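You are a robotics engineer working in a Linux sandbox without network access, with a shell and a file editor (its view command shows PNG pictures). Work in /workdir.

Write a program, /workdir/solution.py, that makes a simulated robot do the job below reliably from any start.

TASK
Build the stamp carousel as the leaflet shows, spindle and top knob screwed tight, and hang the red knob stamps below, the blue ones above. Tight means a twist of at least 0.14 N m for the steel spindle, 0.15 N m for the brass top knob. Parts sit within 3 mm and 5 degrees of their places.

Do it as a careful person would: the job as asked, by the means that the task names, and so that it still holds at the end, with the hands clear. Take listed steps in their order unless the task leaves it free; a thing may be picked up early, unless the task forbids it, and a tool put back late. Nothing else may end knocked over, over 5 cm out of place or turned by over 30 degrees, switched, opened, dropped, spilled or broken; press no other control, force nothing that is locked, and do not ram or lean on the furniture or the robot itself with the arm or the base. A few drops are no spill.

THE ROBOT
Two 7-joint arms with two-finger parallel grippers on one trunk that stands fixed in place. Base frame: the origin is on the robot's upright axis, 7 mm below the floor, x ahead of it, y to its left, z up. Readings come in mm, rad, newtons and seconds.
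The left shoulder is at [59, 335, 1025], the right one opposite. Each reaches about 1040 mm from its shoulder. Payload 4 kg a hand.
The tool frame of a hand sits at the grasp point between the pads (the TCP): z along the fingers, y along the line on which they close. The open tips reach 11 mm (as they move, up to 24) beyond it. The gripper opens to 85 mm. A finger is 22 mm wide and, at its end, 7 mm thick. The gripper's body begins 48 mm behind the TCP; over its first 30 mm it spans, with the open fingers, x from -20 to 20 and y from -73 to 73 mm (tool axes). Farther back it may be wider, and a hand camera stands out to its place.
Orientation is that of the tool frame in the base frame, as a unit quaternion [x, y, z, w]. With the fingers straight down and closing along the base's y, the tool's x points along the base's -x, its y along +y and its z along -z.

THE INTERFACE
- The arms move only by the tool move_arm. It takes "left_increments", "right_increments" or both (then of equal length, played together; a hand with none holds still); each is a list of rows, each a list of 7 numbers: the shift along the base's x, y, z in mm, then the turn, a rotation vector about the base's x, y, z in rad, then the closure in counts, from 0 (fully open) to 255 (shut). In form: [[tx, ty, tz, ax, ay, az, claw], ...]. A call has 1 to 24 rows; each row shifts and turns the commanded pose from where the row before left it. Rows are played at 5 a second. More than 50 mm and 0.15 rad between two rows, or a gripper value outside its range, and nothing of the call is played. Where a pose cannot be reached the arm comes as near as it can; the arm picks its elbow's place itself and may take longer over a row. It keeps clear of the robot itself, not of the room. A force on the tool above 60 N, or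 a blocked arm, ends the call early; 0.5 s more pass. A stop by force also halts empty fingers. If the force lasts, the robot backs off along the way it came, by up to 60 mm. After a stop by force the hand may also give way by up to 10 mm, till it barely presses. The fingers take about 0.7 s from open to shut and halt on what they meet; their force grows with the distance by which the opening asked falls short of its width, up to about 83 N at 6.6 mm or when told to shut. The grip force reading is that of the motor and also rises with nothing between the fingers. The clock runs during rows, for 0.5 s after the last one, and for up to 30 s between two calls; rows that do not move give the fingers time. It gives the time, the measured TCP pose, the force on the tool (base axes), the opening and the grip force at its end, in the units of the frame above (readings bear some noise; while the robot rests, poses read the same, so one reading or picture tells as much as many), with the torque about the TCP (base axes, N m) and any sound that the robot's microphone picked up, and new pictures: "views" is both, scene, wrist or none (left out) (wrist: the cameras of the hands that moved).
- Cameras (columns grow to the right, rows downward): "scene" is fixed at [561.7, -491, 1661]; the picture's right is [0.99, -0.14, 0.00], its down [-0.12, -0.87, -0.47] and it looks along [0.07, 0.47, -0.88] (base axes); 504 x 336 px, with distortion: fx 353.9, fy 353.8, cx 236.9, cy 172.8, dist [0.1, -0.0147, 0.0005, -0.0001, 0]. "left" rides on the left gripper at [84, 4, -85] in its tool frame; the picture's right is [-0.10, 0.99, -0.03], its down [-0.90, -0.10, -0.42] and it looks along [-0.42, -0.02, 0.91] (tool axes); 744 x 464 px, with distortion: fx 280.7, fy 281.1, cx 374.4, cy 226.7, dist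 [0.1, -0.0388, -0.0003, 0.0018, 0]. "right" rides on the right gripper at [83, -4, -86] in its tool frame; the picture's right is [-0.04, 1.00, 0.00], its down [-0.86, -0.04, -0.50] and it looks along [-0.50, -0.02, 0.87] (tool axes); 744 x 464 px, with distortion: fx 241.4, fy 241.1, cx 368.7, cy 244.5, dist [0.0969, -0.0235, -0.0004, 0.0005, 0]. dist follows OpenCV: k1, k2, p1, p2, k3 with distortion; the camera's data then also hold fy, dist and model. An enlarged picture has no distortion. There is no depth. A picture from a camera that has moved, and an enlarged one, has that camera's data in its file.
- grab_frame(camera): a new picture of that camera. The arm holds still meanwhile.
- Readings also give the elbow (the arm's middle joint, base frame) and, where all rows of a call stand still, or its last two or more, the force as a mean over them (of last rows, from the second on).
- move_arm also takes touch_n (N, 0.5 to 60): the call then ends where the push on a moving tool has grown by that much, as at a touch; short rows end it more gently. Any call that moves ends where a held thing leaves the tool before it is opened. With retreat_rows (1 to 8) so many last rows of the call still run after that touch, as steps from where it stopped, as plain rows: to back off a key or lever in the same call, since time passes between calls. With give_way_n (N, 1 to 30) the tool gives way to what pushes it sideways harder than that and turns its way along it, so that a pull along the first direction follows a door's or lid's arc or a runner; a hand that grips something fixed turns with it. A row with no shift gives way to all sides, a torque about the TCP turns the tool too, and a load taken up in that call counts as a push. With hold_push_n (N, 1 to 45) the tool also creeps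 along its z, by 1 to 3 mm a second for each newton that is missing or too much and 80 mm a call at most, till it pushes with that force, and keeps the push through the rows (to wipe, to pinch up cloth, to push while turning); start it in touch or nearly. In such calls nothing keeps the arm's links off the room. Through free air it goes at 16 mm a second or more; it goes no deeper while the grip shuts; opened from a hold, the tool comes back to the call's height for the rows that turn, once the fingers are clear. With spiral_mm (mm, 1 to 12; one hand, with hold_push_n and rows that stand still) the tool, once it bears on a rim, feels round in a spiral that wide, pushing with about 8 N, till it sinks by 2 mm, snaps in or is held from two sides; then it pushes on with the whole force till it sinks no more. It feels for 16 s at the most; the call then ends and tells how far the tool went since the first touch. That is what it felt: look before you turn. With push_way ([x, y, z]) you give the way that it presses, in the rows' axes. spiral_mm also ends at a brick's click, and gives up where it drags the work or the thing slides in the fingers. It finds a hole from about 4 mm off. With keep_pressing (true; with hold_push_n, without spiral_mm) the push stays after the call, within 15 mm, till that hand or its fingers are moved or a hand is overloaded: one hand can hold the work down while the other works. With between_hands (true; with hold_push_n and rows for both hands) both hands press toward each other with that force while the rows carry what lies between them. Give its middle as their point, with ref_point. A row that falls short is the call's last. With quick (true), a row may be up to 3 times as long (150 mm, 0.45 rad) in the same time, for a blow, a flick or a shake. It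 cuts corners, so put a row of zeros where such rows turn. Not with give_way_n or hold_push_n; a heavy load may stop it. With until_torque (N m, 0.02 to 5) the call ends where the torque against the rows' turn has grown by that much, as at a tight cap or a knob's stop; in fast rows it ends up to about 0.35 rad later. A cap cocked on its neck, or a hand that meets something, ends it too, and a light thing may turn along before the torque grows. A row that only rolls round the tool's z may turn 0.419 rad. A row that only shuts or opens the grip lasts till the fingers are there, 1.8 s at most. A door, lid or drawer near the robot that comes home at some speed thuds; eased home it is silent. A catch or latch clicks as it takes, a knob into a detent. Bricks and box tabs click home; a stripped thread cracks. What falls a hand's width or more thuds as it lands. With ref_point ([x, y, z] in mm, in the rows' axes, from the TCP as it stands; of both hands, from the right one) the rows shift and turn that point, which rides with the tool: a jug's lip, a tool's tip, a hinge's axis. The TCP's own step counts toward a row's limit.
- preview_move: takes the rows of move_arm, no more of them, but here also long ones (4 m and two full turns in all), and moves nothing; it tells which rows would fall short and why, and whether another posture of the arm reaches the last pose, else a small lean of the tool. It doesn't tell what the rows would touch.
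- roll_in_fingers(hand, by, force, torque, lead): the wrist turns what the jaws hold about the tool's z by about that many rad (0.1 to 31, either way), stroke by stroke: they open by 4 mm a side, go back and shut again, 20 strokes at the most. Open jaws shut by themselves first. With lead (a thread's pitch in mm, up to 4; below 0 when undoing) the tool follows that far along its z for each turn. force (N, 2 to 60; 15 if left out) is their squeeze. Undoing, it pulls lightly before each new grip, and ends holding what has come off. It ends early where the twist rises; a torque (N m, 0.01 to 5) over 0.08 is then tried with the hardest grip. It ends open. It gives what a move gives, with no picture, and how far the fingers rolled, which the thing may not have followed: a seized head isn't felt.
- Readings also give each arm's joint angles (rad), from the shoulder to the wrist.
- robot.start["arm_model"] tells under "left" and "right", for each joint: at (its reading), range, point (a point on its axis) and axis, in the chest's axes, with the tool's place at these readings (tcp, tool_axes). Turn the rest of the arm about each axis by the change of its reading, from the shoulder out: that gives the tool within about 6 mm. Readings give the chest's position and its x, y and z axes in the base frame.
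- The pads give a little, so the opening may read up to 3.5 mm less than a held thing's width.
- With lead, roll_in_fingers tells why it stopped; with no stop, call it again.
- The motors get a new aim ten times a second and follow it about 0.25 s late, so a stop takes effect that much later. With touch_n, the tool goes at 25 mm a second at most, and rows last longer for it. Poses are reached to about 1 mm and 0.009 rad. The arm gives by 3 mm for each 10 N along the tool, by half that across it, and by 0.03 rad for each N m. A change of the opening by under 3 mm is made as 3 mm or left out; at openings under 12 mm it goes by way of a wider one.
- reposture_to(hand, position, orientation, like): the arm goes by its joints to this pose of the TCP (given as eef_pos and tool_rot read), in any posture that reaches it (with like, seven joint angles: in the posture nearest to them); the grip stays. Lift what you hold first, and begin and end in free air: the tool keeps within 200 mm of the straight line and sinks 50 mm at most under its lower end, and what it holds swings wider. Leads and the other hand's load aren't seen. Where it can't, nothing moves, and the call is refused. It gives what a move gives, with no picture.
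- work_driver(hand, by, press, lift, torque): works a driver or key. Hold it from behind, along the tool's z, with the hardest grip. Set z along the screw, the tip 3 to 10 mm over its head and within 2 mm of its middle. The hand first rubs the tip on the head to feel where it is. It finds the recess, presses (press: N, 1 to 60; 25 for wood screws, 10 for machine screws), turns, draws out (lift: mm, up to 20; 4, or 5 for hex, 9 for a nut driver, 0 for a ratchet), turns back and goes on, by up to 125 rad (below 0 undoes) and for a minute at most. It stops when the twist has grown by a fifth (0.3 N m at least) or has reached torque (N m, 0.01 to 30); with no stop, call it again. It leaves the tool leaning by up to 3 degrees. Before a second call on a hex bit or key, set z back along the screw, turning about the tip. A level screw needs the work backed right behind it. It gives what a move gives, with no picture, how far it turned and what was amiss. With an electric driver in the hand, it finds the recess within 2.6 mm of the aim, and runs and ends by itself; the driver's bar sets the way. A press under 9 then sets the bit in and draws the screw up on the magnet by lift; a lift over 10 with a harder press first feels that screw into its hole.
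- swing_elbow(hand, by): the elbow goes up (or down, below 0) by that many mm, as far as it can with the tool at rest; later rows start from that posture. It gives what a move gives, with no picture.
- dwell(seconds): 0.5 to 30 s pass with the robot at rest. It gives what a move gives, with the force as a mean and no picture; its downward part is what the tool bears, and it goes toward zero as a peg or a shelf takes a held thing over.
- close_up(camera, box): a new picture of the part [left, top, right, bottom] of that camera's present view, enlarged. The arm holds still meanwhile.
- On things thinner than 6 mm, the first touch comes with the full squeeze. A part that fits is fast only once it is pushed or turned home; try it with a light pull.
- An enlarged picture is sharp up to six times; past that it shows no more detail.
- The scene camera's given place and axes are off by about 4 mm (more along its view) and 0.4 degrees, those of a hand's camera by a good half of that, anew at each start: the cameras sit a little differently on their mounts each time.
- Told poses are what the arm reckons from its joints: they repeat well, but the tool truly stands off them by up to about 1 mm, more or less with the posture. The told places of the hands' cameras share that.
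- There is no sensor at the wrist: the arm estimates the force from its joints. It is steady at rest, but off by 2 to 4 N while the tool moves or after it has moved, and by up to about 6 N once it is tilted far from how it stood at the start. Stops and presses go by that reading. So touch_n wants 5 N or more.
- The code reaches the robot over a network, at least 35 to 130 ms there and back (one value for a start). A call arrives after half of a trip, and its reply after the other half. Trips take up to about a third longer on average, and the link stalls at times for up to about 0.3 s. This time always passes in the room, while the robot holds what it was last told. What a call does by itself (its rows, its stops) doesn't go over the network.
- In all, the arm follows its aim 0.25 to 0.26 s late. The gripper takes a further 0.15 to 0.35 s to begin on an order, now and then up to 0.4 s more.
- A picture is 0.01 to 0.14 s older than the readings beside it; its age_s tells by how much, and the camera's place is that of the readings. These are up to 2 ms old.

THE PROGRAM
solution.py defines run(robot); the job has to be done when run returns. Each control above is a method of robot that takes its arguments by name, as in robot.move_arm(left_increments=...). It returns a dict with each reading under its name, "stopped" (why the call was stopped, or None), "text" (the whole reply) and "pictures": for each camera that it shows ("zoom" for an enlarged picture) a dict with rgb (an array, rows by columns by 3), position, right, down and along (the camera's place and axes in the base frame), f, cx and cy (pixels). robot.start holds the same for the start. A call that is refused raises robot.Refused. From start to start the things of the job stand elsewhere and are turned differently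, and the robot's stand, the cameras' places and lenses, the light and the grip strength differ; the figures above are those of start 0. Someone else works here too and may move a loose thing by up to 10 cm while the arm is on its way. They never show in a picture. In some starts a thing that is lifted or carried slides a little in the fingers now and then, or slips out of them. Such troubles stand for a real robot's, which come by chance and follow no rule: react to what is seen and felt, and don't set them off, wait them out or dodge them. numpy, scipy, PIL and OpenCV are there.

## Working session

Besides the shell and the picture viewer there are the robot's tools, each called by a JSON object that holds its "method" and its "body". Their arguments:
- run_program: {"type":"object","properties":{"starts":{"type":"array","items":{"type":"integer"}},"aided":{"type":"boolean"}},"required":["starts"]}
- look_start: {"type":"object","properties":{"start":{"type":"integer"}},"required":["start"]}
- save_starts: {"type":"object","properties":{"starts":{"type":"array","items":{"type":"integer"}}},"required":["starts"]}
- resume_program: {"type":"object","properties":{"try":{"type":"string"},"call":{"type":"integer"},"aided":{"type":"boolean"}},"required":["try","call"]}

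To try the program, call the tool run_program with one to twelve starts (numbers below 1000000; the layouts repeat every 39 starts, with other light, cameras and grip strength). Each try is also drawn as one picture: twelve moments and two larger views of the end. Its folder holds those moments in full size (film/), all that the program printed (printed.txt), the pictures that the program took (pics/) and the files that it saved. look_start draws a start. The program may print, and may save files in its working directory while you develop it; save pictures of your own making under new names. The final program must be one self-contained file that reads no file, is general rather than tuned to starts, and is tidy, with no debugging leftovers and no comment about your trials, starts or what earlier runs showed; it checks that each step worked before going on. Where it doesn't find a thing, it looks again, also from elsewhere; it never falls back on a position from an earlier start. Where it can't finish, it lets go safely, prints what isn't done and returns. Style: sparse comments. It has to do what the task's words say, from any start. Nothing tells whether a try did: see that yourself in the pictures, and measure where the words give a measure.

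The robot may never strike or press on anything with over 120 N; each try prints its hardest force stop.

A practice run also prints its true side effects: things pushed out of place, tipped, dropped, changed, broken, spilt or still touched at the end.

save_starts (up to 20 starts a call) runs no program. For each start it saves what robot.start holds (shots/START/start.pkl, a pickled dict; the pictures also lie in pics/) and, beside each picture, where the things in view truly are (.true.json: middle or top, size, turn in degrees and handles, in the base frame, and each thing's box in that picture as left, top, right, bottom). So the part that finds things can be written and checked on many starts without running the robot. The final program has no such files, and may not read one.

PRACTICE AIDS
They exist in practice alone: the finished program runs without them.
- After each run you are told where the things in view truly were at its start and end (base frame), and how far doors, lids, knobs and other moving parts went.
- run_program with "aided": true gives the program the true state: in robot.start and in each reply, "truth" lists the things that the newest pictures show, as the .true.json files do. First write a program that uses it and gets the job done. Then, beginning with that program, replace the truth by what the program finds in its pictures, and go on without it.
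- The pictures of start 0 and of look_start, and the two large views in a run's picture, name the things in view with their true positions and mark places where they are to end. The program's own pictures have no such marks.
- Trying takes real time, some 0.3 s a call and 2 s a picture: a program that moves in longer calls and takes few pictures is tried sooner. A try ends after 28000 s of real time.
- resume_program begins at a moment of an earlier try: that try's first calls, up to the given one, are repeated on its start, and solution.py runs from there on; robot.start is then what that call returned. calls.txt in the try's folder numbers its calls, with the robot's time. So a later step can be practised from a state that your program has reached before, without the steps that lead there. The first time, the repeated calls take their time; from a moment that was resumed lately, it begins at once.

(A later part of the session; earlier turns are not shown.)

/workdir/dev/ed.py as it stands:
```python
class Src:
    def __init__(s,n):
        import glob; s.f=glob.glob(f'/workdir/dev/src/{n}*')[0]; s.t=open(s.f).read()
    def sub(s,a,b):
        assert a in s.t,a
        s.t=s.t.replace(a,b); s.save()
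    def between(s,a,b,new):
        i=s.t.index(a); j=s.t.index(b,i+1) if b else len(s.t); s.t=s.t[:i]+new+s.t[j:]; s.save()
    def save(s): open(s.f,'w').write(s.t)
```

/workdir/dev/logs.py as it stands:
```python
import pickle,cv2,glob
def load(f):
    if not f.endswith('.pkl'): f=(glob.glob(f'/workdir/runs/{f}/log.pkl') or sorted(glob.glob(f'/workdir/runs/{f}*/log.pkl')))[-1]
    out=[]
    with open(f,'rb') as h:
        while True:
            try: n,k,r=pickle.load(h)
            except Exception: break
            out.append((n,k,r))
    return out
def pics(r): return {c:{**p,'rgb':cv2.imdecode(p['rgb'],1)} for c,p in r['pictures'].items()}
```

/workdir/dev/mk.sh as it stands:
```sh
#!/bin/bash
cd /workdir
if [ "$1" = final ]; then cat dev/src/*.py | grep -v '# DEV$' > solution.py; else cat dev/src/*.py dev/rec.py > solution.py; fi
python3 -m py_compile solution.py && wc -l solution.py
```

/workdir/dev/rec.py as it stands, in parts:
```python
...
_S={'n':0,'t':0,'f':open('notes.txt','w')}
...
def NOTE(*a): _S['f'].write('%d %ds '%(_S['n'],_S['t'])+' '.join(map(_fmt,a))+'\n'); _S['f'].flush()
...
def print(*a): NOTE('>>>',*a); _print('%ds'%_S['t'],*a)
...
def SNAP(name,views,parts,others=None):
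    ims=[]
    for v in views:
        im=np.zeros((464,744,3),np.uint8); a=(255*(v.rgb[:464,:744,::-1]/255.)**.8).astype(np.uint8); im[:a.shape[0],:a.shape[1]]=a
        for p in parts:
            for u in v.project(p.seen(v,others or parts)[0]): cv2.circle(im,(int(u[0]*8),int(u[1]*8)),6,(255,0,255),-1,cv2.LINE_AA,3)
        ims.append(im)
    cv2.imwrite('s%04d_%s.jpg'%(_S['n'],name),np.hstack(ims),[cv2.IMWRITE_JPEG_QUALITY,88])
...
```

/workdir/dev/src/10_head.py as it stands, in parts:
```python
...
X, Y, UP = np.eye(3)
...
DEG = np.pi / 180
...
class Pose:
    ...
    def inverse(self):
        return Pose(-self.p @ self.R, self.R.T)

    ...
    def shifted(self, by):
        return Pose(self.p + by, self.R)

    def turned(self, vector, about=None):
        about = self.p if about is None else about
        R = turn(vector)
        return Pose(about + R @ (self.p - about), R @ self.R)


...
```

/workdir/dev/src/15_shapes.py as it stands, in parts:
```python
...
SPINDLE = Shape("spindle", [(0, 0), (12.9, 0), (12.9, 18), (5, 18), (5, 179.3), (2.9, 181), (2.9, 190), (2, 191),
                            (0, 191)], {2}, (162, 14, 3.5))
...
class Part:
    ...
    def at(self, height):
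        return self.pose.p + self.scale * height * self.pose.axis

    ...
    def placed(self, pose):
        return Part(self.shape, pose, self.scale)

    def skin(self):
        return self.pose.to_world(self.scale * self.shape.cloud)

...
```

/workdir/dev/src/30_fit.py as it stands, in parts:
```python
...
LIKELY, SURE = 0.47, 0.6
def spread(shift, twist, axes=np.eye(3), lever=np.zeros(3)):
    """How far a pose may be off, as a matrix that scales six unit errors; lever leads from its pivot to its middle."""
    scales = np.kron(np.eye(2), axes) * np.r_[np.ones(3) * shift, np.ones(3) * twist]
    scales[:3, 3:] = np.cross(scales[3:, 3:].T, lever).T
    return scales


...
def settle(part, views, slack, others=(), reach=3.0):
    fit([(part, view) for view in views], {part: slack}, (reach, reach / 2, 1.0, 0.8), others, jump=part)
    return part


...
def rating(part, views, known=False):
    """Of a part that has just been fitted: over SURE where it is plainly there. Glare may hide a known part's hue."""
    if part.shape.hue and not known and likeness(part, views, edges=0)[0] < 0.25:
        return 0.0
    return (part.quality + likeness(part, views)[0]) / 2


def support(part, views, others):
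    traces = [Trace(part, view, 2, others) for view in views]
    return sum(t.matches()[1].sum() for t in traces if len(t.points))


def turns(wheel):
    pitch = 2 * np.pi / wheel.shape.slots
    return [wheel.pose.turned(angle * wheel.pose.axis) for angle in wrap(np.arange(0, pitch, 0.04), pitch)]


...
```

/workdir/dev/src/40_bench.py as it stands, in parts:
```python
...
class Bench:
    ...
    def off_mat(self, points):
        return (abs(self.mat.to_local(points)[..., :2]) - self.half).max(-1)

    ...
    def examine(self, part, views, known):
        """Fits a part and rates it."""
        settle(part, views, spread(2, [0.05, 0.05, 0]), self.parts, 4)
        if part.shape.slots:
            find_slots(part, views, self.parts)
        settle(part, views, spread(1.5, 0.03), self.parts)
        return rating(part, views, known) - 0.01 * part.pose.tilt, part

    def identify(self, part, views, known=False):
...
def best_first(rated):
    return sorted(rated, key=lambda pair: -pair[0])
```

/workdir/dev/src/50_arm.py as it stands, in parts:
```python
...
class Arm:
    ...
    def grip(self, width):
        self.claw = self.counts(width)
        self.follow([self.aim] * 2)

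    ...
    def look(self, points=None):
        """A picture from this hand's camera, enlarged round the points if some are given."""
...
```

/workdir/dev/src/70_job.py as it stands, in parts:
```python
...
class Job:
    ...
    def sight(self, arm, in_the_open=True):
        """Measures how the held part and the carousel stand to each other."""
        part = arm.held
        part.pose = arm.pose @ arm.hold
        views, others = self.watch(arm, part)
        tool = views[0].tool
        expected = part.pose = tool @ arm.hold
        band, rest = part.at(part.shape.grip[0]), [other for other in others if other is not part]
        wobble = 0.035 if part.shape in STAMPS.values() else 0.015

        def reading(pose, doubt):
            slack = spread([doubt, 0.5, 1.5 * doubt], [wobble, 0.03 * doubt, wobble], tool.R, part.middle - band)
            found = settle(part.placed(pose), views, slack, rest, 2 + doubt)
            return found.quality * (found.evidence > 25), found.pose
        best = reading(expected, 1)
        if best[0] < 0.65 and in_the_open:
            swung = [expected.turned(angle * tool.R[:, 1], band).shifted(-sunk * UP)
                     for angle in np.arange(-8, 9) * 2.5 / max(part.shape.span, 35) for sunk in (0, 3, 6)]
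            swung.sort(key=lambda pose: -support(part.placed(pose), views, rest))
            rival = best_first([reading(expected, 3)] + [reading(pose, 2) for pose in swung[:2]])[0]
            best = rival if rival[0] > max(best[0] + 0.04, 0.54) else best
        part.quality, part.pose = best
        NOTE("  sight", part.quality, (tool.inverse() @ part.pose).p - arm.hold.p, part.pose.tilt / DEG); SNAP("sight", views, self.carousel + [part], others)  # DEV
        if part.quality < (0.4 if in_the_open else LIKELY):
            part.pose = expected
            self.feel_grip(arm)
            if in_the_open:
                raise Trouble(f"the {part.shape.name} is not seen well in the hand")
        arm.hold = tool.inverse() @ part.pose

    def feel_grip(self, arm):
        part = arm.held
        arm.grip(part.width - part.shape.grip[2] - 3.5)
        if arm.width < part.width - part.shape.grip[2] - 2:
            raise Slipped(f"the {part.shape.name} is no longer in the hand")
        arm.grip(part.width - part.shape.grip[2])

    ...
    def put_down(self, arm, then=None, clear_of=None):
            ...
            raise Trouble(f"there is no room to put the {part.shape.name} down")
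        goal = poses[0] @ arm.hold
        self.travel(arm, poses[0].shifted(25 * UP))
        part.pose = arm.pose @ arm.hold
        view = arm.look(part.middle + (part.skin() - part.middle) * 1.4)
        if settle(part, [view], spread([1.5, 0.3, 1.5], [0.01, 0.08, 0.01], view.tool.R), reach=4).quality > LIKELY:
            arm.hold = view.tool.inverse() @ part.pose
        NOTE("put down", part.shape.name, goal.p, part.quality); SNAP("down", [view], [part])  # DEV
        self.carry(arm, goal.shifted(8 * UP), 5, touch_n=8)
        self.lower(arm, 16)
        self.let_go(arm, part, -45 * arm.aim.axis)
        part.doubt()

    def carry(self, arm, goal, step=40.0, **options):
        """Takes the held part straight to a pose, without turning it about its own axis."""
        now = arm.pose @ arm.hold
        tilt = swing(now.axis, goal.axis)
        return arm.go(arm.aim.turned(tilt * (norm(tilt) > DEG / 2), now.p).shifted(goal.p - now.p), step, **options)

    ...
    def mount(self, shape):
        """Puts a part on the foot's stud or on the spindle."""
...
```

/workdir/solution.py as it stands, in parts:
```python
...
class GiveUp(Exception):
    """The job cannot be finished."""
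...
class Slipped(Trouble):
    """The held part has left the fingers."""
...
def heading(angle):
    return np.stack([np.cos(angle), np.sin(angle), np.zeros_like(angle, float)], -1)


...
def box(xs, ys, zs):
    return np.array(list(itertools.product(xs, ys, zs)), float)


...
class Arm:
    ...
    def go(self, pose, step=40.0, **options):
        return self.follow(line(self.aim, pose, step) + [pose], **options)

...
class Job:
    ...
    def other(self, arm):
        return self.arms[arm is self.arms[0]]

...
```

```bash
cd /workdir && grep -vE "cand (red|blue|large|small|knob|black|brass)|watch" runs/039_start182/notes.txt | sed -n 1,75p | cut -c1-170
```

```text
30 154s       cand spindle 0.278 0.421 [752.7 51.4 741.7] 92.7
30 154s       cand spindle 0.255 0.421 [748.2 -76.2 742.4] 87.3
30 154s       cand spindle 0.521 0.465 [621.1 -67.1 756.0] 92.6
30 154s       cand spindle 0.434 0.459 [753.9 103.4 742.9] 90.7
30 154s       cand spindle 0.43 0.423 [627.0 -59.5 756.5] 92.5
30 154s       cand spindle 0.406 0.43 [750.3 -18.9 741.9] 92.7
30 154s       cand spindle 0.402 0.433 [747.2 -101.8 742.8] 94.2
30 154s survey 0.983 [524.1 -33.5 744.2] [525.6 -42.1 744.3] ([0.8 -1.3 -2.0] [2.2 -0.2 3.4]) (spindle)
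41 196s       cand spindle 0.314 0.494 [622.5 -67.3 756.3] 92.9
41 196s       cand spindle 0.254 0.472 [633.1 -53.9 756.7] 92.4
50 207s inspect spindle 0.472 [621.7 -67.5 756.8] 91.1
50 207s fetch spindle 1000.0 7.89e-07 8.0
50 207s move over spindle 6.0 1.1
56 222s pick spindle left 1.1 [581.0 -118.7 755.6] [0.2 0.4 -1.6] 0.53
62 234s put down spindle [460.0 -184.0 744.2] 0.154
78 260s inspect spindle 0.179 [485.5 -209.2 754.2] 98.0
78 260s >>> Setback: the spindle is not where it was.
133 363s       cand spindle 0.283 0.424 [752.8 50.8 741.7] 91.3
133 363s       cand spindle 0.256 0.429 [748.9 -70.8 741.4] 89.4
133 363s       cand spindle 0.5 0.463 [520.5 -181.3 754.1] 91.4
133 363s       cand spindle 0.434 0.461 [754.3 104.5 742.3] 91.1
133 363s       cand spindle 0.426 0.463 [517.3 -191.6 756.2] 92.8
133 363s       cand spindle 0.419 0.453 [753.5 83.5 742.8] 92.1
133 363s       cand spindle 0.408 0.441 [747.8 -104.1 741.5] 89.3
133 363s again [0.0 0.0 0.0] (spindle)
142 401s       cand spindle 0.282 0.451 [522.6 -179.8 755.8] 98.1
142 401s       cand spindle 0.53 0.478 [521.7 -181.7 756.6] 92.3
142 401s       cand spindle 0.359 0.423 [519.3 -184.0 752.7] 84.7
142 401s       cand spindle 0.324 0.479 [521.7 -181.6 756.6] 92.3
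142 401s       cand spindle 0.295 0.442 [528.1 -171.7 756.6] 93.8
151 419s inspect spindle 0.482 [521.6 -181.5 756.3] 92.1
151 419s fetch spindle 1000.0 0.225 8.2
151 419s move over spindle 3.9 0.958
156 430s pick spindle left 0.958 [556.5 -126.3 753.9] [-2.7 1.2 -1.8] 0.548
163 445s put down spindle [636.0 -180.0 744.2] 0.237
165 450s      ! move_arm stopped in row 14 (left hand): the force on the tool changed by as muc
179 468s inspect spindle 0.65 [639.3 -184.4 837.8] 0.159
179 468s fetch spindle 0.225 0.225 0.45
182 473s pick spindle right 0 [639.5 -184.4 903.1] [0.1 0.3 -0.1] 0.719
189 483s   sight 0.668 [0.7 -1.7 -0.8] 0.854
192 484s   sight 0.653 [-0.2 0.7 0.1] 0.258
195 486s   sight 0.647 [-0.5 -0.2 0.1] 0.29
197 491s      ! move_arm stopped in row 15 (right hand): the force on the tool changed by as mu
198 492s   lowered 5.4 [1.3 0.1 -0.2]
202 495s   confirm spindle [0.3 0.1 5.2] 0.662
205 532s   roll 8.7 4 [525.8 -42.6 937.9] 15.7 None (foot -104 sp 210 knob 248 ((526.0 -42.0)))
208 572s   roll 8.7 4 [525.8 -42.6 937.4] 15.7 None (foot -104 sp 71 knob 248 ((526.0 -42.0)))
211 613s   roll 8.7 4 [525.8 -43.0 936.5] 15.7 None (foot -104 sp 292 knob 248 ((526.0 -43.0)))
213 660s      ! roll_in_fingers the twist at the wrist rose to the torque asked for
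214 660s   roll 7.3 5 [525.6 -42.9 935.8] 15.7 the twist at the wrist rose to the torque asked for (foot -104 sp 231 knob 248 ((526.0 -43.0)))
219 667s   wring 0.16 (foot -105 sp 228 knob 249 ((526.0 -43.0)))
224 673s   wring 0.16 (foot -105 sp 228 knob 249 ((526.0 -43.0)))
229 680s   wring 0.14 (foot -105 sp 228 knob 249 ((526.0 -43.0)))
234 687s   wring 0.15 (foot -105 sp 228 knob 249 ((526.0 -43.0)))
239 693s   wring 0.14 (foot -105 sp 228 knob 249 ((526.0 -43.0)))
244 700s   wring 0.16 (foot -105 sp 228 knob 249 ((526.0 -43.0)))
249 704s   confirm spindle [0.3 0.1 -0.3] 0.698
249 704s fetch brass tube 0.0943 3.2 3.3
252 710s pick brass tube right 0.46 [624.6 -230.2 788.1] [-0.3 -0.1 -0.0] 0.572
259 719s   sight 0.648 [0.2 -0.3 -0.5] 0.164
262 721s   sight 0.662 [0.1 0.1 -0.2] 0.106
267 737s      ! move_arm stopped in row 7 (right hand): the force on the tool changed by as muc
268 738s   lowered 1.1 [-1.6 2.4 2.9]
272 741s   confirm brass tube [-0.2 0.2 0.2] 0.747
272 741s fetch large wheel 0.123 2.8 3.1
278 753s pick large wheel left 0.46 [647.5 258.7 760.3] [-0.0 -1.3 0.8] 0.817
285 764s   sight 0.749 [-0.1 0.1 -0.0] 0.348
288 766s   sight 0.766 [0.0 -0.1 -0.2] 0.353
292 779s      ! move_arm stopped in row 8 (left hand): the force on the tool changed by as much
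293 780s   lowered 0.0887 [-0.5 1.6 -0.5]
297 783s   confirm large wheel [-0.0 -0.3 -0.9] 0.768
306 793s inspect red stamp 0.748 [369.3 12.3 774.6] 0.105
306 793s fetch red stamp 0.000284 0.0976 0.0982
311 807s pick red stamp right 0 [463.8 -331.5 795.9] [-0.1 1.0 0.2] 0.852
318 816s   sight 0.688 [1.0 -0.3 -0.9] 0.502
```

```bash
cd /workdir && R=runs/039_start182; ls $R/s0[01]*.jpg | head -12 | xargs -n1 basename | tr '\n' ' '; python3 - <<'E'
import sys; sys.path.insert(0,'dev')
from logs import *; import numpy as np, cv2
L=load('039_start182')
for i in (50,56,62,156,163):
    n,k,r=L[i]
    print(i,n,r.get('left_eef_pos'),[t for t in r.get('truth',[]) if 'spindle' in t['name']])
for i in list(range(57,66))+list(range(157,166)):
    n,k,r=L[i]; print(i,n,r.get('left_eef_pos'),r.get('left_grip_width'),r.get('left_gripper_force'))
R='runs/039_start182/'
a=cv2.imread(R+'s0050_inspect.jpg')[:,:1488]; b=np.hstack([cv2.imread(R+'s0062_down.jpg'),cv2.imread(R+'s0163_down.jpg')])
cv2.imwrite('/tmp/t.jpg',np.vstack([a,b]))
E
```

```text
s0050_inspect.jpg s0056_pick.jpg s0062_down.jpg s0078_inspect.jpg s0151_inspect.jpg s0156_pick.jpg s0163_down.jpg s0179_inspect.jpg s0182_pick.jpg s0189_sight.jpg s0192_sight.jpg s0195_sight.jpg 50 close_up None [{'name': 'steel spindle', 'centre': [620.0, -65.0, 753.0], 'size': [26.0, 26.0, 188.0], 'yaw': 141.0, 'tilt': 93, 'foot_top_z': [732.0, 774.0]}]
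56 close_up None [{'name': 'steel spindle', 'centre': [620.0, -65.0, 753.0], 'size': [26.0, 26.0, 188.0], 'yaw': 141.0, 'tilt': 93, 'foot_top_z': [732.0, 774.0]}]
62 close_up None [{'name': 'steel spindle', 'centre': [422.0, -232.0, 895.0], 'size': [26.0, 26.0, 188.0], 'yaw': 147.0, 'tilt': 57, 'foot_top_z': [831.0, 958.0]}]
156 close_up None [{'name': 'steel spindle', 'centre': [519.0, -180.0, 753.0], 'size': [26.0, 26.0, 188.0], 'yaw': -36.0, 'tilt': 93, 'foot_top_z': [731.0, 776.0]}]
163 close_up None [{'name': 'steel spindle', 'centre': [639.0, -182.0, 864.0], 'size': [26.0, 26.0, 188.0], 'yaw': -130.0, 'tilt': 2, 'foot_top_z': [770.0, 959.0]}]
57 move_arm [578.3, -121.4, 772.9] 23.5 0.0
58 move_arm [578.2, -121.6, 773.1] 10.0 39.6
59 move_arm [578.5, -121.6, 803.8] 9.7 39.6
60 preview_move None None None
61 move_arm [472.5, -167.7, 933.8] 9.7 40.0
62 close_up None None None
63 move_arm [471.5, -169.6, 915.5] 9.7 39.8
64 move_arm [472.0, -169.3, 900.1] 9.7 39.9
65 move_arm [472.0, -169.4, 900.4] 20.0 0.1
157 move_arm [557.9, -117.3, 773.3] 24.3 0.1
158 move_arm [558.0, -117.5, 773.7] 9.7 25.6
159 move_arm [558.3, -117.5, 803.8] 9.7 25.5
160 preview_move None None None
161 move_arm [631.8, -153.5, 934.6] 9.7 25.7
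162 move_arm [638.9, -156.9, 937.8] 9.7 25.6
163 close_up None None None
164 move_arm [637.4, -158.1, 919.1] 9.7 25.8
165 move_arm [638.5, -158.9, 911.2] 9.7 25.7
```

View /tmp/t.jpg

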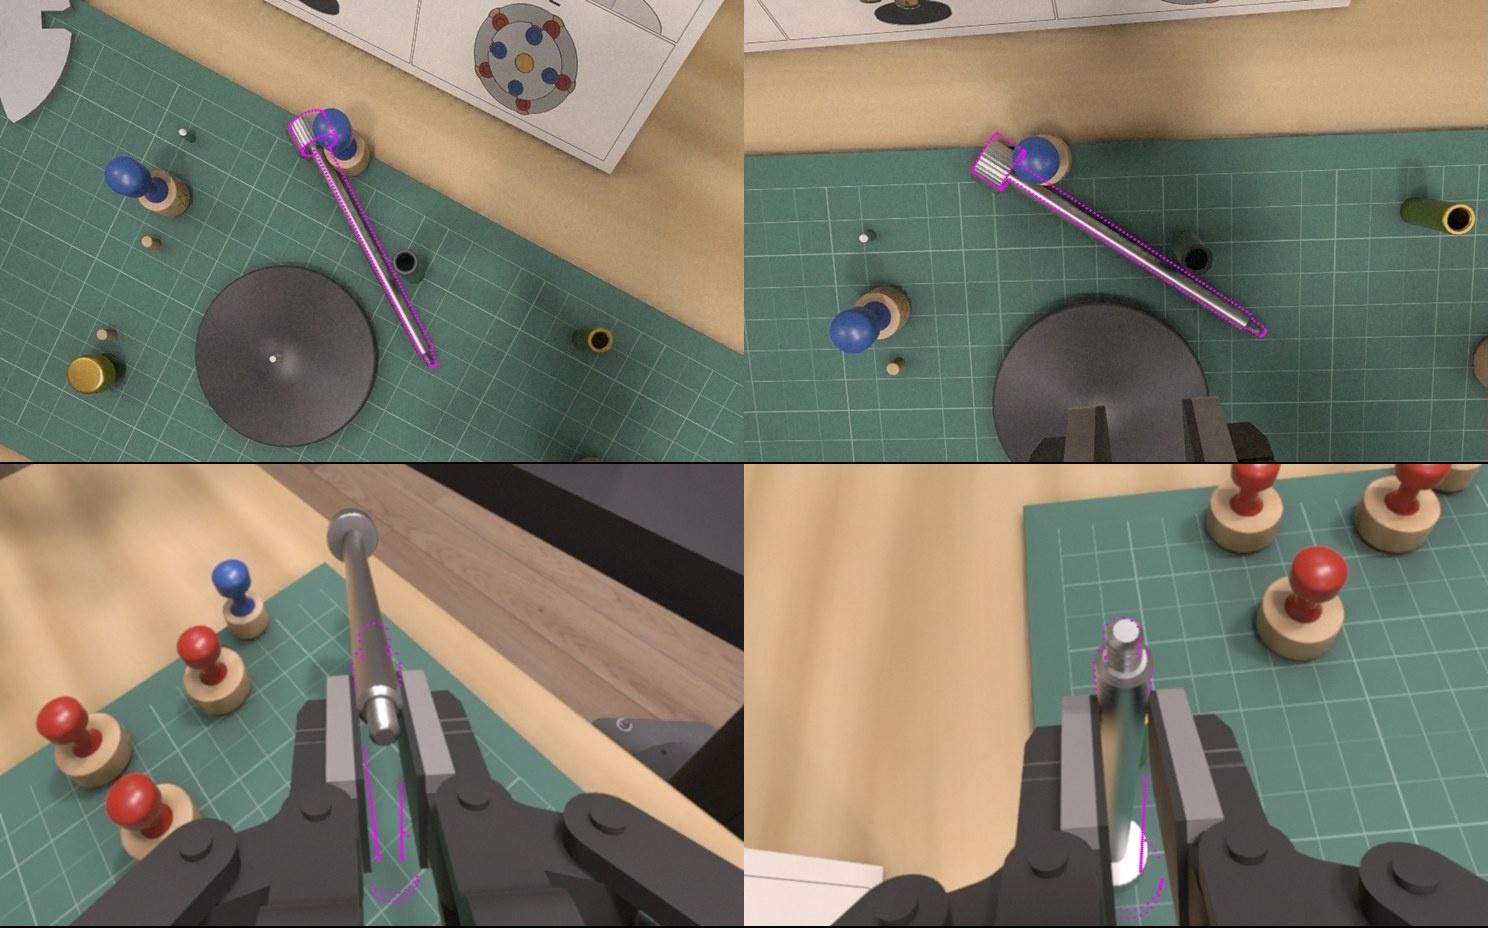

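```bash
cd /workdir && python3 - <<'E'
import sys; sys.path.insert(0,'dev')
from ed import Src
s=Src('30')
s.sub('''def turns(wheel):
''','''def swung(part, widest, views, others):
    """The poses to which a held part may have turned and sunk between the pads, the likeliest first."""
    step = 2.5 / max(part.shape.span, 35)
    count, band = round(widest / step), part.at(part.shape.grip[0])
    poses = [part.pose.turned(k * step * views[0].tool.R[:, 1], band).shifted(-sunk * UP)
             for k in range(-count, count + 1) for sunk in (0, 3, 6)]
    return sorted(poses, key=lambda pose: -support(part.placed(pose), views, others))


def turns(wheel):
''')
s=Src('70')
s.between("            swung = [expected.turned","            best = rival if",'''            guesses = swung(part, 20 / max(part.shape.span, 35), views, rest)[:2]
            rival = best_first([reading(expected, 3)] + [reading(pose, 2) for pose in guesses])[0]
''')
s.between('''        part.pose = arm.pose @ arm.hold
        view = arm.look(part.middle + (part.skin() - part.middle) * 1.4)''',"        self.carry(arm, goal.shifted(8 * UP)","        self.check_hold(arm)\n")
s.sub('''    def feel_grip(self, arm):
''','''    def check_hold(self, arm):
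        """Measures how the part sits in the fingers, by that hand's camera alone."""
        part = arm.held
        part.pose = arm.pose @ arm.hold
        view = arm.look(part.middle + (part.skin() - part.middle) * 1.4)
        slack = spread([1.5, 0.3, 1.5], [0.01, 0.08, 0.01], view.tool.R)
        found = settle(part.placed(part.pose), [view], slack, reach=4)
        if found.quality < 0.3:
            slack = spread([2, 1, 2], [0.03, 0.05, 0.03], view.tool.R)
            found = max((settle(part.placed(pose), [view], slack, reach=4)
                         for pose in swung(part, 1.3, [view], [])[:6]), key=lambda guess: guess.quality)
        NOTE("hold", part.shape.name, found.quality, found.evidence, found.middle, found.pose.tilt / DEG); SNAP("down", [view], [found])  # DEV
        if found.quality > LIKELY:
            arm.hold = view.tool.inverse() @ found.pose

    def feel_grip(self, arm):
''')
s=Src('40')
s.sub('''        """Fits a part and rates it."""''','''        """Fits a part and rates it; steel mirrors the mat, so less is asked of its outline there."""''')
s.sub('''        return rating(part, views, known) - 0.01 * part.pose.tilt, part
''','''        mirroring = part.shape is SPINDLE and self.off_mat(part.middle) < 0
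        return rating(part, views, known) - 0.01 * part.pose.tilt + 0.04 * mirroring, part
''')
E
dev/mk.sh; cat dev/mk_shove.py; sed -n 1,40p dev/src/20_view.py
```

```text
1972 solution.py
import sys,os,pickle,base64,zlib; sys.path.insert(0,'/workdir/dev'); sys.path.insert(0,'/workdir')
os.chdir('/tmp')
from logs import *
import numpy as np, solution as S
L=load('021_start119')
class Fake:
    class Refused(Exception): pass
    def __init__(s): s.i=0; s.start={**L[0][2],'pictures':pics(L[0][2])}
    def __getattr__(s,n):
        def f(**k):
            s.i+=1; assert L[s.i][0]==n,(s.i,n,L[s.i][0]); return {**L[s.i][2],'pictures':pics(L[s.i][2])}
        return f
f=Fake(); j=S.Job(f); j.survey(); b=j.bench
print(f.i,b.scale,b.foot.pose.p)
st=dict(L[0][2]); st['pictures']={c:{**p,'rgb':np.zeros((464,744,3),np.uint8)} for c,p in st['pictures'].items()}
D=dict(start=st,scale=b.scale,mat=(b.mat.p,b.mat.R),half=b.half,bare=b.bare,foot=b.foot.pose.p,mounts=[a.mount for a in j.arms])
open('/workdir/solution.py','a').write('''
import base64,zlib
_D=_pk.loads(zlib.decompress(base64.b64decode(%r)))
_li=Link.__init__
def _l(s,robot):
    _li(s,robot); s.now={**_D['start'],**s.now,'pictures':_D['start']['pictures']}; s.real=dict(s.now); s.now=dict(_D['start'])
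Link.__init__=_l
def _b(s):
    s.link.now=s.link.real
    b=s.bench; b.scale,b.mat,b.half,b.bare=_D['scale'],Pose(*_D['mat']),_D['half'],_D['bare']
    b.foot=Part(FOOT,Pose(_D['foot']),b.scale); b.parts=[b.foot]
    for a,m in zip(s.arms,_D['mounts']): a.mount=m; a.resume()
    for k in (SPINDLE,BRASS_TUBE,LARGE_WHEEL):
        s.built[k]=Part(k,s.on_axis(SEAT[k]).turned(%f*DEG*UP),b.scale); b.parts.append(s.built[k])
    for i in range(5):
        w=s.built[LARGE_WHEEL]; s.hung[w,i]=Part(RED_STAMP,hanging(w,i),b.scale); s.short[w,i]=0; b.parts.append(s.hung[w,i])
    s.persist(s.look_again)
    s.fill(s.built[LARGE_WHEEL])
Job.build=_b
'''%(base64.b64encode(zlib.compress(pickle.dumps(D))).decode(), float(sys.argv[1])))
# ---------------------------------------------------------------- pictures

class View:
    """A picture from a hand's camera, placed by that arm's present estimate of the camera's mount."""

    def __init__(self, picture, arm):
        self.arm, self.rgb, self.gap = arm, picture["rgb"], arm.width
        self.size = self.rgb.shape[1::-1]
        self.focus = np.array([picture["f"], picture.get("fy", picture["f"])])
        self.middle = np.array([picture["cx"], picture["cy"]])
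        self.dist = picture.get("dist", np.zeros(5))
        self.told = camera_pose(picture)
        self.tool = Pose(self.told.p - arm.pose.R @ arm.bracket.p, arm.pose.R)
        self.hand, self.error = Hand(self.tool, self.gap, arm.bracket), np.zeros(6)
        self.remount()

    def remount(self):
        shift, twist = (self.arm.mount + self.error).reshape(2, 3) @ self.tool.R.T
        self.pose = self.told.turned(twist).shifted(shift)
        self.hand.pose = self.tool.shifted(self.tool.R @ self.error[:3])

    def moved_to(self, tool, hand=None):
        view = copy.copy(self)
        view.tool, view.told, view.hand = tool, tool @ self.arm.bracket, hand or copy.copy(self.hand)
        view.remount()
        return view

    def project(self, points):
        x, y, z = np.moveaxis(self.pose.to_local(points), -1, 0)
        x, y = x / np.maximum(z, 1.0), y / np.maximum(z, 1.0)
        k1, k2, p1, p2 = self.dist[:4]
        r2 = np.minimum(x * x + y * y, 3.2)
        gain = 1 + (k1 + k2 * r2) * r2 + 2 * np.clip(p1 * y + p2 * x, -0.01, 0.01)
        return np.stack([x * gain + p2 * r2, y * gain + p1 * r2], -1) * self.focus + self.middle

    def frames(self, points, margin=3):
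        pixels = self.project(points)
        return ((pixels > margin) & (pixels < np.subtract(self.size, margin + 1))).all(-1)

    def shows(self, points, margin=3):
```

```bash
cd /workdir && cat > dev/t_hold.py <<'E'
import sys,os,time; sys.path.insert(0,'/workdir/dev'); sys.path.insert(0,'/workdir')
os.makedirs('/tmp/h',exist_ok=True); os.chdir('/tmp/h')
from logs import *
import numpy as np, solution as S
L=load('039_start182')
class Fake:
    class Refused(Exception): pass
    def __init__(s): s.start={**L[0][2],'pictures':pics(L[0][2])}
    def close_up(s,**k): return {**L[s.i][2],'pictures':pics(L[s.i][2])}
    grab_frame=close_up
f=Fake(); j=S.Job(f); a=j.arms[0]; a.mount[:3]=[.8,-1.3,-2]
for i,goal in((62,[460,-184,769.2]),(163,[636,-180,769.2])):
    f.i=i; j.link.now.update(L[i-1][2]); S._S['n']=i
    a.held=S.Part(S.SPINDLE,S.Pose(goal),.983); a.hold=a.pose.inverse()@a.held.pose
    t=time.time(); j.check_hold(a); print(time.time()-t)
print(open('notes.txt').read())
E
python3 dev/t_hold.py
```

```text
0.5222911834716797
0.04387974739074707
62 0s hold spindle 0.424 133 [428.4 -221.0 881.3] 44.7
163 0s hold spindle 0.345 132 [635.8 -178.7 863.0] 2.2
```

```bash
cd /workdir && python3 - <<'E'
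import sys; sys.path.insert(0,'dev')
from ed import Src
s=Src('70')
s.between('''    def check_hold(self, arm):''',"    def feel_grip",'''    def check_hold(self, arm):
        """Measures how the part sits in the fingers; where it may have swung far, the other hand looks too."""
        part = arm.held
        part.pose = arm.pose @ arm.hold
        views = [arm.look(part.middle + (part.skin() - part.middle) * 1.4)]
        tool = views[0].tool
        found = settle(part.placed(part.pose), views, spread([1.5, 0.3, 1.5], [0.01, 0.08, 0.01], tool.R), reach=4)
        if found.quality < 0.4:
            views.append(self.other(arm).look(tool.p + part.shape.height * box([-0.8, 0.8], [-0.8, 0.8], [-1, 0])))
            slack = spread([2, 1, 2], [0.02, 0.04, 0.02], tool.R)
            found = max((settle(part.placed(pose), views, slack, [views[0].hand], 4)
                         for pose in swung(part, 1.3, views, [views[0].hand])[:8]), key=lambda guess: guess.quality)
        NOTE("hold", part.shape.name, found.quality, found.evidence, found.middle, found.pose.tilt / DEG, len(views)); SNAP("down", views, [found], [views[0].hand])  # DEV
        if found.quality > LIKELY:
            arm.hold = tool.inverse() @ found.pose

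''')
E
cat > dev/x_drop.py <<'E'

# ---- dev: drop the spindle on its way once, stop when it is mounted
_br=Job.bring; _once=[1]
def _bring(s,arm,way,*a):
    if _once:
        _once.pop(); g=arm.aim.shifted(0.45*(way[0].p-arm.aim.p)*[1,1,0]+[-25,0,35]).turned(0.22*heading(np.random.default_rng().uniform(0,6.3)))
        arm.go(g,20); arm.grip(30); raise Slipped('dropped')
    return _br(s,arm,way,*a)
Job.bring=_bring
def _t(s,arm,shape): raise GiveUp('mounted')
Job.tighten=_t
E
dev/mk.sh; cat dev/x_drop.py >> solution.py
```

```text
1973 solution.py
```

{"method": "run_program", "body": {"starts": [157,160,163,166,171,176], "aided": true}}

```text
start 157: the program ran to its end; ended at 468 s after 230 calls; force stops 0; side effects: none; picture: runs/040_start157/film.png
truly, at the start (base frame, mm): iron carousel foot middle [445.0, 102.0, 773.0], turned -91.0 degrees; brass spacer tube middle [358.0, 269.0, 780.0], turned -125.0 degrees; large slotted wheel middle [536.0, 349.0, 767.0], turned -158.0 degrees; red knob stamp middle [367.0, -136.0, 786.0], turned -104.0 degrees; red knob stamp middle [374.0, -201.0, 786.0], turned -86.0 degrees; red knob stamp middle [499.0, -130.0, 786.0], turned -54.0 degrees; red knob stamp middle [488.0, -193.0, 786.0], turned 2.0 degrees; red knob stamp middle [501.0, -40.0, 786.0], turned -124.0 degrees; black spacer tube middle [296.0, 82.0, 778.0], turned 77.0 degrees; small slotted wheel middle [315.0, 422.0, 767.0], turned 28.0 degrees; blue knob stamp middle [545.0, 146.0, 786.0], turned -148.0 degrees; blue knob stamp middle [345.0, 80.0, 786.0], turned -75.0 degrees; blue knob stamp middle [555.0, -162.0, 786.0], turned 106.0 degrees; blue knob stamp middle [580.0, -99.0, 786.0], turned -61.0 degrees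; steel spindle middle [570.0, 210.0, 846.0], turned 153.0 degrees; brass top knob middle [287.0, 256.0, 760.0], turned 103.0 degrees
truly, at the end (base frame, mm): iron carousel foot middle [445.0, 102.0, 773.0], turned -91.0 degrees; brass spacer tube middle [358.0, 269.0, 780.0], turned -125.0 degrees; large slotted wheel middle [536.0, 349.0, 767.0], turned -158.0 degrees; red knob stamp middle [367.0, -136.0, 786.0], turned -104.0 degrees; red knob stamp middle [374.0, -201.0, 786.0], turned -86.0 degrees; red knob stamp middle [499.0, -130.0, 786.0], turned -54.0 degrees; red knob stamp middle [487.0, -193.0, 786.0], turned 2.0 degrees; red knob stamp middle [501.0, -40.0, 786.0], turned -124.0 degrees; black spacer tube middle [296.0, 82.0, 778.0], turned 77.0 degrees; small slotted wheel middle [315.0, 422.0, 767.0], turned 28.0 degrees; blue knob stamp middle [545.0, 146.0, 786.0], turned -148.0 degrees; blue knob stamp middle [345.0, 80.0, 786.0], turned -75.0 degrees; blue knob stamp middle [555.0, -162.0, 786.0], turned 106.0 degrees; blue knob stamp middle [619.0, -79.0, 766.0], turned -62.0 degrees; steel spindle middle [445.0, 102.0, 875.0], turned 79.0 degrees; brass top knob middle [287.0, 256.0, 760.0], turned 103.0 degrees
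109s Setback: the spindle is not on the carousel.
266s Setback: the spindle is not where it was.
462s Stopped: mounted.
468s Not done: the brass tube is not on; the large wheel is not on; the black tube is not on; the small wheel is not on; the knob is not on; the spindle is not tight; 5 of the red stamps are not in place; 4 of the blue stamps are not in place.

start 160: the program ran to its end; ended at 186 s after 95 calls; force stops 0; side effects: none; picture: runs/040_start160/film.png
truly, at the start (base frame, mm): iron carousel foot middle [354.0, -82.0, 758.0], turned 7.0 degrees; brass spacer tube middle [458.0, 52.0, 765.0], turned -95.0 degrees; large slotted wheel middle [550.0, 212.0, 752.0], turned -5.0 degrees; red knob stamp middle [387.0, 92.0, 771.0], turned -144.0 degrees; red knob stamp middle [304.0, -377.0, 771.0], turned 98.0 degrees; red knob stamp middle [481.0, -416.0, 763.0], turned 120.0 degrees; red knob stamp middle [552.0, -73.0, 771.0], turned 88.0 degrees; red knob stamp middle [438.0, -243.0, 771.0], turned 76.0 degrees; black spacer tube middle [366.0, -204.0, 770.0], turned 17.0 degrees; small slotted wheel middle [380.0, 218.0, 752.0], turned -7.0 degrees; blue knob stamp middle [605.0, -68.0, 771.0], turned -16.0 degrees; blue knob stamp middle [556.0, -329.0, 771.0], turned 72.0 degrees; blue knob stamp middle [394.0, -362.0, 771.0], turned -63.0 degrees; blue knob stamp middle [475.0, -111.0, 771.0], turned 43.0 degrees; steel spindle middle [578.0, 39.0, 833.0], turned -93.0 degrees; brass top knob middle [311.0, 296.0, 745.0], turned -57.0 degrees
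truly, at the end (base frame, mm): iron carousel foot middle [354.0, -82.0, 758.0], turned 7.0 degrees; brass spacer tube middle [458.0, 52.0, 765.0], turned -95.0 degrees; large slotted wheel middle [550.0, 212.0, 752.0], turned -5.0 degrees; red knob stamp middle [387.0, 92.0, 771.0], turned -144.0 degrees; red knob stamp middle [304.0, -377.0, 771.0], turned 98.0 degrees; red knob stamp middle [481.0, -416.0, 763.0], turned 120.0 degrees; red knob stamp middle [552.0, -73.0, 771.0], turned 88.0 degrees; red knob stamp middle [438.0, -243.0, 771.0], turned 76.0 degrees; black spacer tube middle [366.0, -204.0, 770.0], turned 17.0 degrees; small slotted wheel middle [380.0, 218.0, 752.0], turned -7.0 degrees; blue knob stamp middle [605.0, -68.0, 771.0], turned -16.0 degrees; blue knob stamp middle [556.0, -329.0, 771.0], turned 72.0 degrees; blue knob stamp middle [394.0, -362.0, 771.0], turned -63.0 degrees; blue knob stamp middle [475.0, -111.0, 771.0], turned 43.0 degrees; steel spindle middle [354.0, -82.0, 863.0], turned -82.0 degrees; brass top knob middle [311.0, 296.0, 745.0], turned -57.0 degrees
102s Setback: the spindle is not on the carousel.
181s Stopped: mounted.
186s Not done: the brass tube is not on; the large wheel is not on; the black tube is not on; the small wheel is not on; the knob is not on; the spindle is not tight; 5 of the red stamps are not in place; 4 of the blue stamps are not in place.

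start 163: the program ran to its end; ended at 186 s after 95 calls; force stops 0; side effects: none; picture: runs/040_start163/film.png
truly, at the start (base frame, mm): iron carousel foot middle [503.0, -54.0, 759.0], turned 9.0 degrees; brass spacer tube middle [462.0, 244.0, 767.0], turned -140.0 degrees; large slotted wheel middle [550.0, 332.0, 753.0], turned -161.0 degrees; red knob stamp middle [334.0, -92.0, 772.0], turned -28.0 degrees; red knob stamp middle [268.0, -262.0, 768.0], turned 105.0 degrees; red knob stamp middle [296.0, 41.0, 768.0], turned 19.0 degrees; red knob stamp middle [302.0, -151.0, 772.0], turned 58.0 degrees; red knob stamp middle [563.0, -195.0, 772.0], turned -44.0 degrees; black spacer tube middle [352.0, 133.0, 772.0], turned -17.0 degrees; small slotted wheel middle [382.0, 359.0, 753.0], turned -107.0 degrees; blue knob stamp middle [535.0, 144.0, 772.0], turned -133.0 degrees; blue knob stamp middle [419.0, -219.0, 772.0], turned 162.0 degrees; blue knob stamp middle [466.0, -159.0, 772.0], turned 5.0 degrees; blue knob stamp middle [507.0, -241.0, 772.0], turned 141.0 degrees; steel spindle middle [591.0, 152.0, 835.0], turned 10.0 degrees; brass top knob middle [333.0, 86.0, 754.0], turned 160.0 degrees
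truly, at the end (base frame, mm): iron carousel foot middle [503.0, -54.0, 759.0], turned 9.0 degrees; brass spacer tube middle [462.0, 244.0, 767.0], turned -140.0 degrees; large slotted wheel middle [550.0, 332.0, 753.0], turned -161.0 degrees; red knob stamp middle [334.0, -92.0, 772.0], turned -28.0 degrees; red knob stamp middle [268.0, -262.0, 768.0], turned 105.0 degrees; red knob stamp middle [296.0, 41.0, 768.0], turned 19.0 degrees; red knob stamp middle [302.0, -151.0, 772.0], turned 58.0 degrees; red knob stamp middle [563.0, -195.0, 772.0], turned -44.0 degrees; black spacer tube middle [352.0, 133.0, 772.0], turned -17.0 degrees; small slotted wheel middle [382.0, 359.0, 753.0], turned -107.0 degrees; blue knob stamp middle [535.0, 144.0, 772.0], turned -133.0 degrees; blue knob stamp middle [419.0, -219.0, 772.0], turned 162.0 degrees; blue knob stamp middle [466.0, -159.0, 772.0], turned 5.0 degrees; blue knob stamp middle [507.0, -241.0, 772.0], turned 141.0 degrees; steel spindle middle [503.0, -54.0, 864.0], turned -1.0 degrees; brass top knob middle [333.0, 86.0, 754.0], turned 160.0 degrees
102s Setback: the spindle is not on the carousel.
181s Stopped: mounted.
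185s Not done: the brass tube is not on; the large wheel is not on; the black tube is not on; the small wheel is not on; the knob is not on; the spindle is not tight; 5 of the red stamps are not in place; 4 of the blue stamps are not in place.

start 166: the program ran to its end; ended at 484 s after 209 calls; force stops 0; side effects: none; picture: runs/040_start166/film.png
truly, at the start (base frame, mm): iron carousel foot middle [575.0, -72.0, 757.0], turned -73.0 degrees; brass spacer tube middle [387.0, -232.0, 765.0], turned -143.0 degrees; large slotted wheel middle [581.0, 157.0, 752.0], turned 89.0 degrees; red knob stamp middle [416.0, -66.0, 771.0], turned -119.0 degrees; red knob stamp middle [311.0, -360.0, 771.0], turned -142.0 degrees; red knob stamp middle [311.0, -48.0, 766.0], turned -22.0 degrees; red knob stamp middle [528.0, -386.0, 771.0], turned 92.0 degrees; red knob stamp middle [333.0, -264.0, 771.0], turned -10.0 degrees; black spacer tube middle [358.0, 77.0, 770.0], turned -137.0 degrees; small slotted wheel middle [408.0, 239.0, 752.0], turned 92.0 degrees; blue knob stamp middle [341.0, -136.0, 771.0], turned -50.0 degrees; blue knob stamp middle [583.0, -246.0, 771.0], turned -55.0 degrees; blue knob stamp middle [521.0, -310.0, 771.0], turned 137.0 degrees; blue knob stamp middle [601.0, -344.0, 771.0], turned 98.0 degrees; steel spindle middle [607.0, 37.0, 834.0], turned 100.0 degrees; brass top knob middle [427.0, -128.0, 753.0], turned -94.0 degrees
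truly, at the end (base frame, mm): iron carousel foot middle [575.0, -72.0, 757.0], turned -73.0 degrees; brass spacer tube middle [387.0, -232.0, 765.0], turned -143.0 degrees; large slotted wheel middle [581.0, 157.0, 752.0], turned 89.0 degrees; red knob stamp middle [416.0, -66.0, 771.0], turned -119.0 degrees; red knob stamp middle [311.0, -360.0, 771.0], turned -142.0 degrees; red knob stamp middle [311.0, -48.0, 766.0], turned -22.0 degrees; red knob stamp middle [528.0, -386.0, 771.0], turned 92.0 degrees; red knob stamp middle [333.0, -264.0, 771.0], turned -10.0 degrees; black spacer tube middle [358.0, 77.0, 770.0], turned -137.0 degrees; small slotted wheel middle [408.0, 239.0, 752.0], turned 92.0 degrees; blue knob stamp middle [341.0, -136.0, 771.0], turned -50.0 degrees; blue knob stamp middle [583.0, -246.0, 771.0], turned -55.0 degrees; blue knob stamp middle [521.0, -310.0, 771.0], turned 137.0 degrees; blue knob stamp middle [601.0, -344.0, 771.0], turned 98.0 degrees; steel spindle middle [577.0, 99.0, 751.0], turned 124.0 degrees; brass top knob middle [427.0, -128.0, 753.0], turned -94.0 degrees
101s Setback: the spindle is not on the carousel.
472s Stopped: no loose spindle was found.
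484s Not done: the spindle is not on; the brass tube is not on; the large wheel is not on; the black tube is not on; the small wheel is not on; the knob is not on; 5 of the red stamps are not in place; 4 of the blue stamps are not in place.

start 171: the program ran to its end; ended at 184 s after 92 calls; force stops 0; side effects: none; picture: runs/040_start171/film.png
truly, at the start (base frame, mm): iron carousel foot middle [499.0, -47.0, 762.0], turned -4.0 degrees; brass spacer tube middle [389.0, -224.0, 770.0], turned 38.0 degrees; large slotted wheel middle [626.0, 295.0, 756.0], turned -12.0 degrees; red knob stamp middle [406.0, -282.0, 775.0], turned 138.0 degrees; red knob stamp middle [547.0, -357.0, 775.0], turned -77.0 degrees; red knob stamp middle [590.0, -239.0, 775.0], turned 92.0 degrees; red knob stamp middle [391.0, -336.0, 775.0], turned -124.0 degrees; red knob stamp middle [286.0, -283.0, 771.0], turned -85.0 degrees; black spacer tube middle [308.0, 74.0, 767.0], turned 46.0 degrees; small slotted wheel middle [399.0, 321.0, 756.0], turned -179.0 degrees; blue knob stamp middle [605.0, -325.0, 775.0], turned -57.0 degrees; blue knob stamp middle [320.0, -89.0, 775.0], turned -81.0 degrees; blue knob stamp middle [385.0, -50.0, 775.0], turned -135.0 degrees; blue knob stamp middle [519.0, -143.0, 775.0], turned -22.0 degrees; steel spindle middle [593.0, 115.0, 837.0], turned -176.0 degrees; brass top knob middle [333.0, 35.0, 757.0], turned 109.0 degrees
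truly, at the end (base frame, mm): iron carousel foot middle [499.0, -47.0, 762.0], turned -4.0 degrees; brass spacer tube middle [389.0, -224.0, 770.0], turned 38.0 degrees; large slotted wheel middle [626.0, 295.0, 756.0], turned -12.0 degrees; red knob stamp middle [406.0, -282.0, 775.0], turned 138.0 degrees; red knob stamp middle [547.0, -357.0, 775.0], turned -77.0 degrees; red knob stamp middle [590.0, -239.0, 775.0], turned 92.0 degrees; red knob stamp middle [391.0, -336.0, 775.0], turned -124.0 degrees; red knob stamp middle [286.0, -283.0, 771.0], turned -85.0 degrees; black spacer tube middle [308.0, 74.0, 767.0], turned 46.0 degrees; small slotted wheel middle [399.0, 321.0, 756.0], turned -179.0 degrees; blue knob stamp middle [605.0, -325.0, 775.0], turned -57.0 degrees; blue knob stamp middle [320.0, -89.0, 775.0], turned -81.0 degrees; blue knob stamp middle [385.0, -50.0, 775.0], turned -135.0 degrees; blue knob stamp middle [519.0, -143.0, 775.0], turned -22.0 degrees; steel spindle middle [499.0, -47.0, 866.0], turned -176.0 degrees; brass top knob middle [333.0, 35.0, 757.0], turned 109.0 degrees
102s Setback: the spindle is not on the carousel.
180s Stopped: mounted.
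184s Not done: the brass tube is not on; the large wheel is not on; the black tube is not on; the small wheel is not on; the knob is not on; the spindle is not tight; 5 of the red stamps are not in place; 4 of the blue stamps are not in place.

start 176: the program ran to its end; ended at 183 s after 92 calls; force stops 0; side effects: none; picture: runs/040_start176/film.png
truly, at the start (base frame, mm): iron carousel foot middle [417.0, 27.0, 771.0], turned 89.0 degrees; brass spacer tube middle [471.0, 141.0, 779.0], turned -110.0 degrees; large slotted wheel middle [584.0, 306.0, 765.0], turned 26.0 degrees; red knob stamp middle [560.0, -147.0, 784.0], turned 117.0 degrees; red knob stamp middle [434.0, -238.0, 784.0], turned -24.0 degrees; red knob stamp middle [566.0, -50.0, 784.0], turned -44.0 degrees; red knob stamp middle [519.0, -248.0, 784.0], turned -118.0 degrees; red knob stamp middle [343.0, -284.0, 776.0], turned 36.0 degrees; black spacer tube middle [354.0, 151.0, 776.0], turned -38.0 degrees; small slotted wheel middle [393.0, 389.0, 765.0], turned -123.0 degrees; blue knob stamp middle [612.0, 26.0, 784.0], turned 13.0 degrees; blue knob stamp middle [334.0, -118.0, 776.0], turned 32.0 degrees; blue knob stamp middle [455.0, -126.0, 784.0], turned 139.0 degrees; blue knob stamp middle [619.0, 147.0, 784.0], turned 40.0 degrees; steel spindle middle [608.0, 188.0, 844.0], turned -26.0 degrees; brass top knob middle [655.0, 90.0, 766.0], turned -54.0 degrees
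truly, at the end (base frame, mm): iron carousel foot middle [417.0, 27.0, 771.0], turned 89.0 degrees; brass spacer tube middle [471.0, 141.0, 779.0], turned -110.0 degrees; large slotted wheel middle [584.0, 306.0, 765.0], turned 26.0 degrees; red knob stamp middle [560.0, -147.0, 784.0], turned 117.0 degrees; red knob stamp middle [434.0, -238.0, 784.0], turned -24.0 degrees; red knob stamp middle [566.0, -50.0, 784.0], turned -44.0 degrees; red knob stamp middle [519.0, -248.0, 784.0], turned -118.0 degrees; red knob stamp middle [343.0, -284.0, 776.0], turned 36.0 degrees; black spacer tube middle [354.0, 151.0, 776.0], turned -38.0 degrees; small slotted wheel middle [393.0, 389.0, 765.0], turned -123.0 degrees; blue knob stamp middle [612.0, 26.0, 784.0], turned 13.0 degrees; blue knob stamp middle [334.0, -118.0, 776.0], turned 32.0 degrees; blue knob stamp middle [455.0, -126.0, 784.0], turned 139.0 degrees; blue knob stamp middle [619.0, 147.0, 784.0], turned 40.0 degrees; steel spindle middle [417.0, 27.0, 873.0], turned 0.0 degrees; brass top knob middle [655.0, 90.0, 766.0], turned -54.0 degrees
102s Setback: the spindle is not on the carousel.
178s Stopped: mounted.
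183s Not done: the brass tube is not on; the large wheel is not on; the black tube is not on; the small wheel is not on; the knob is not on; the spindle is not tight; 5 of the red stamps are not in place; 4 of the blue stamps are not in place.
```

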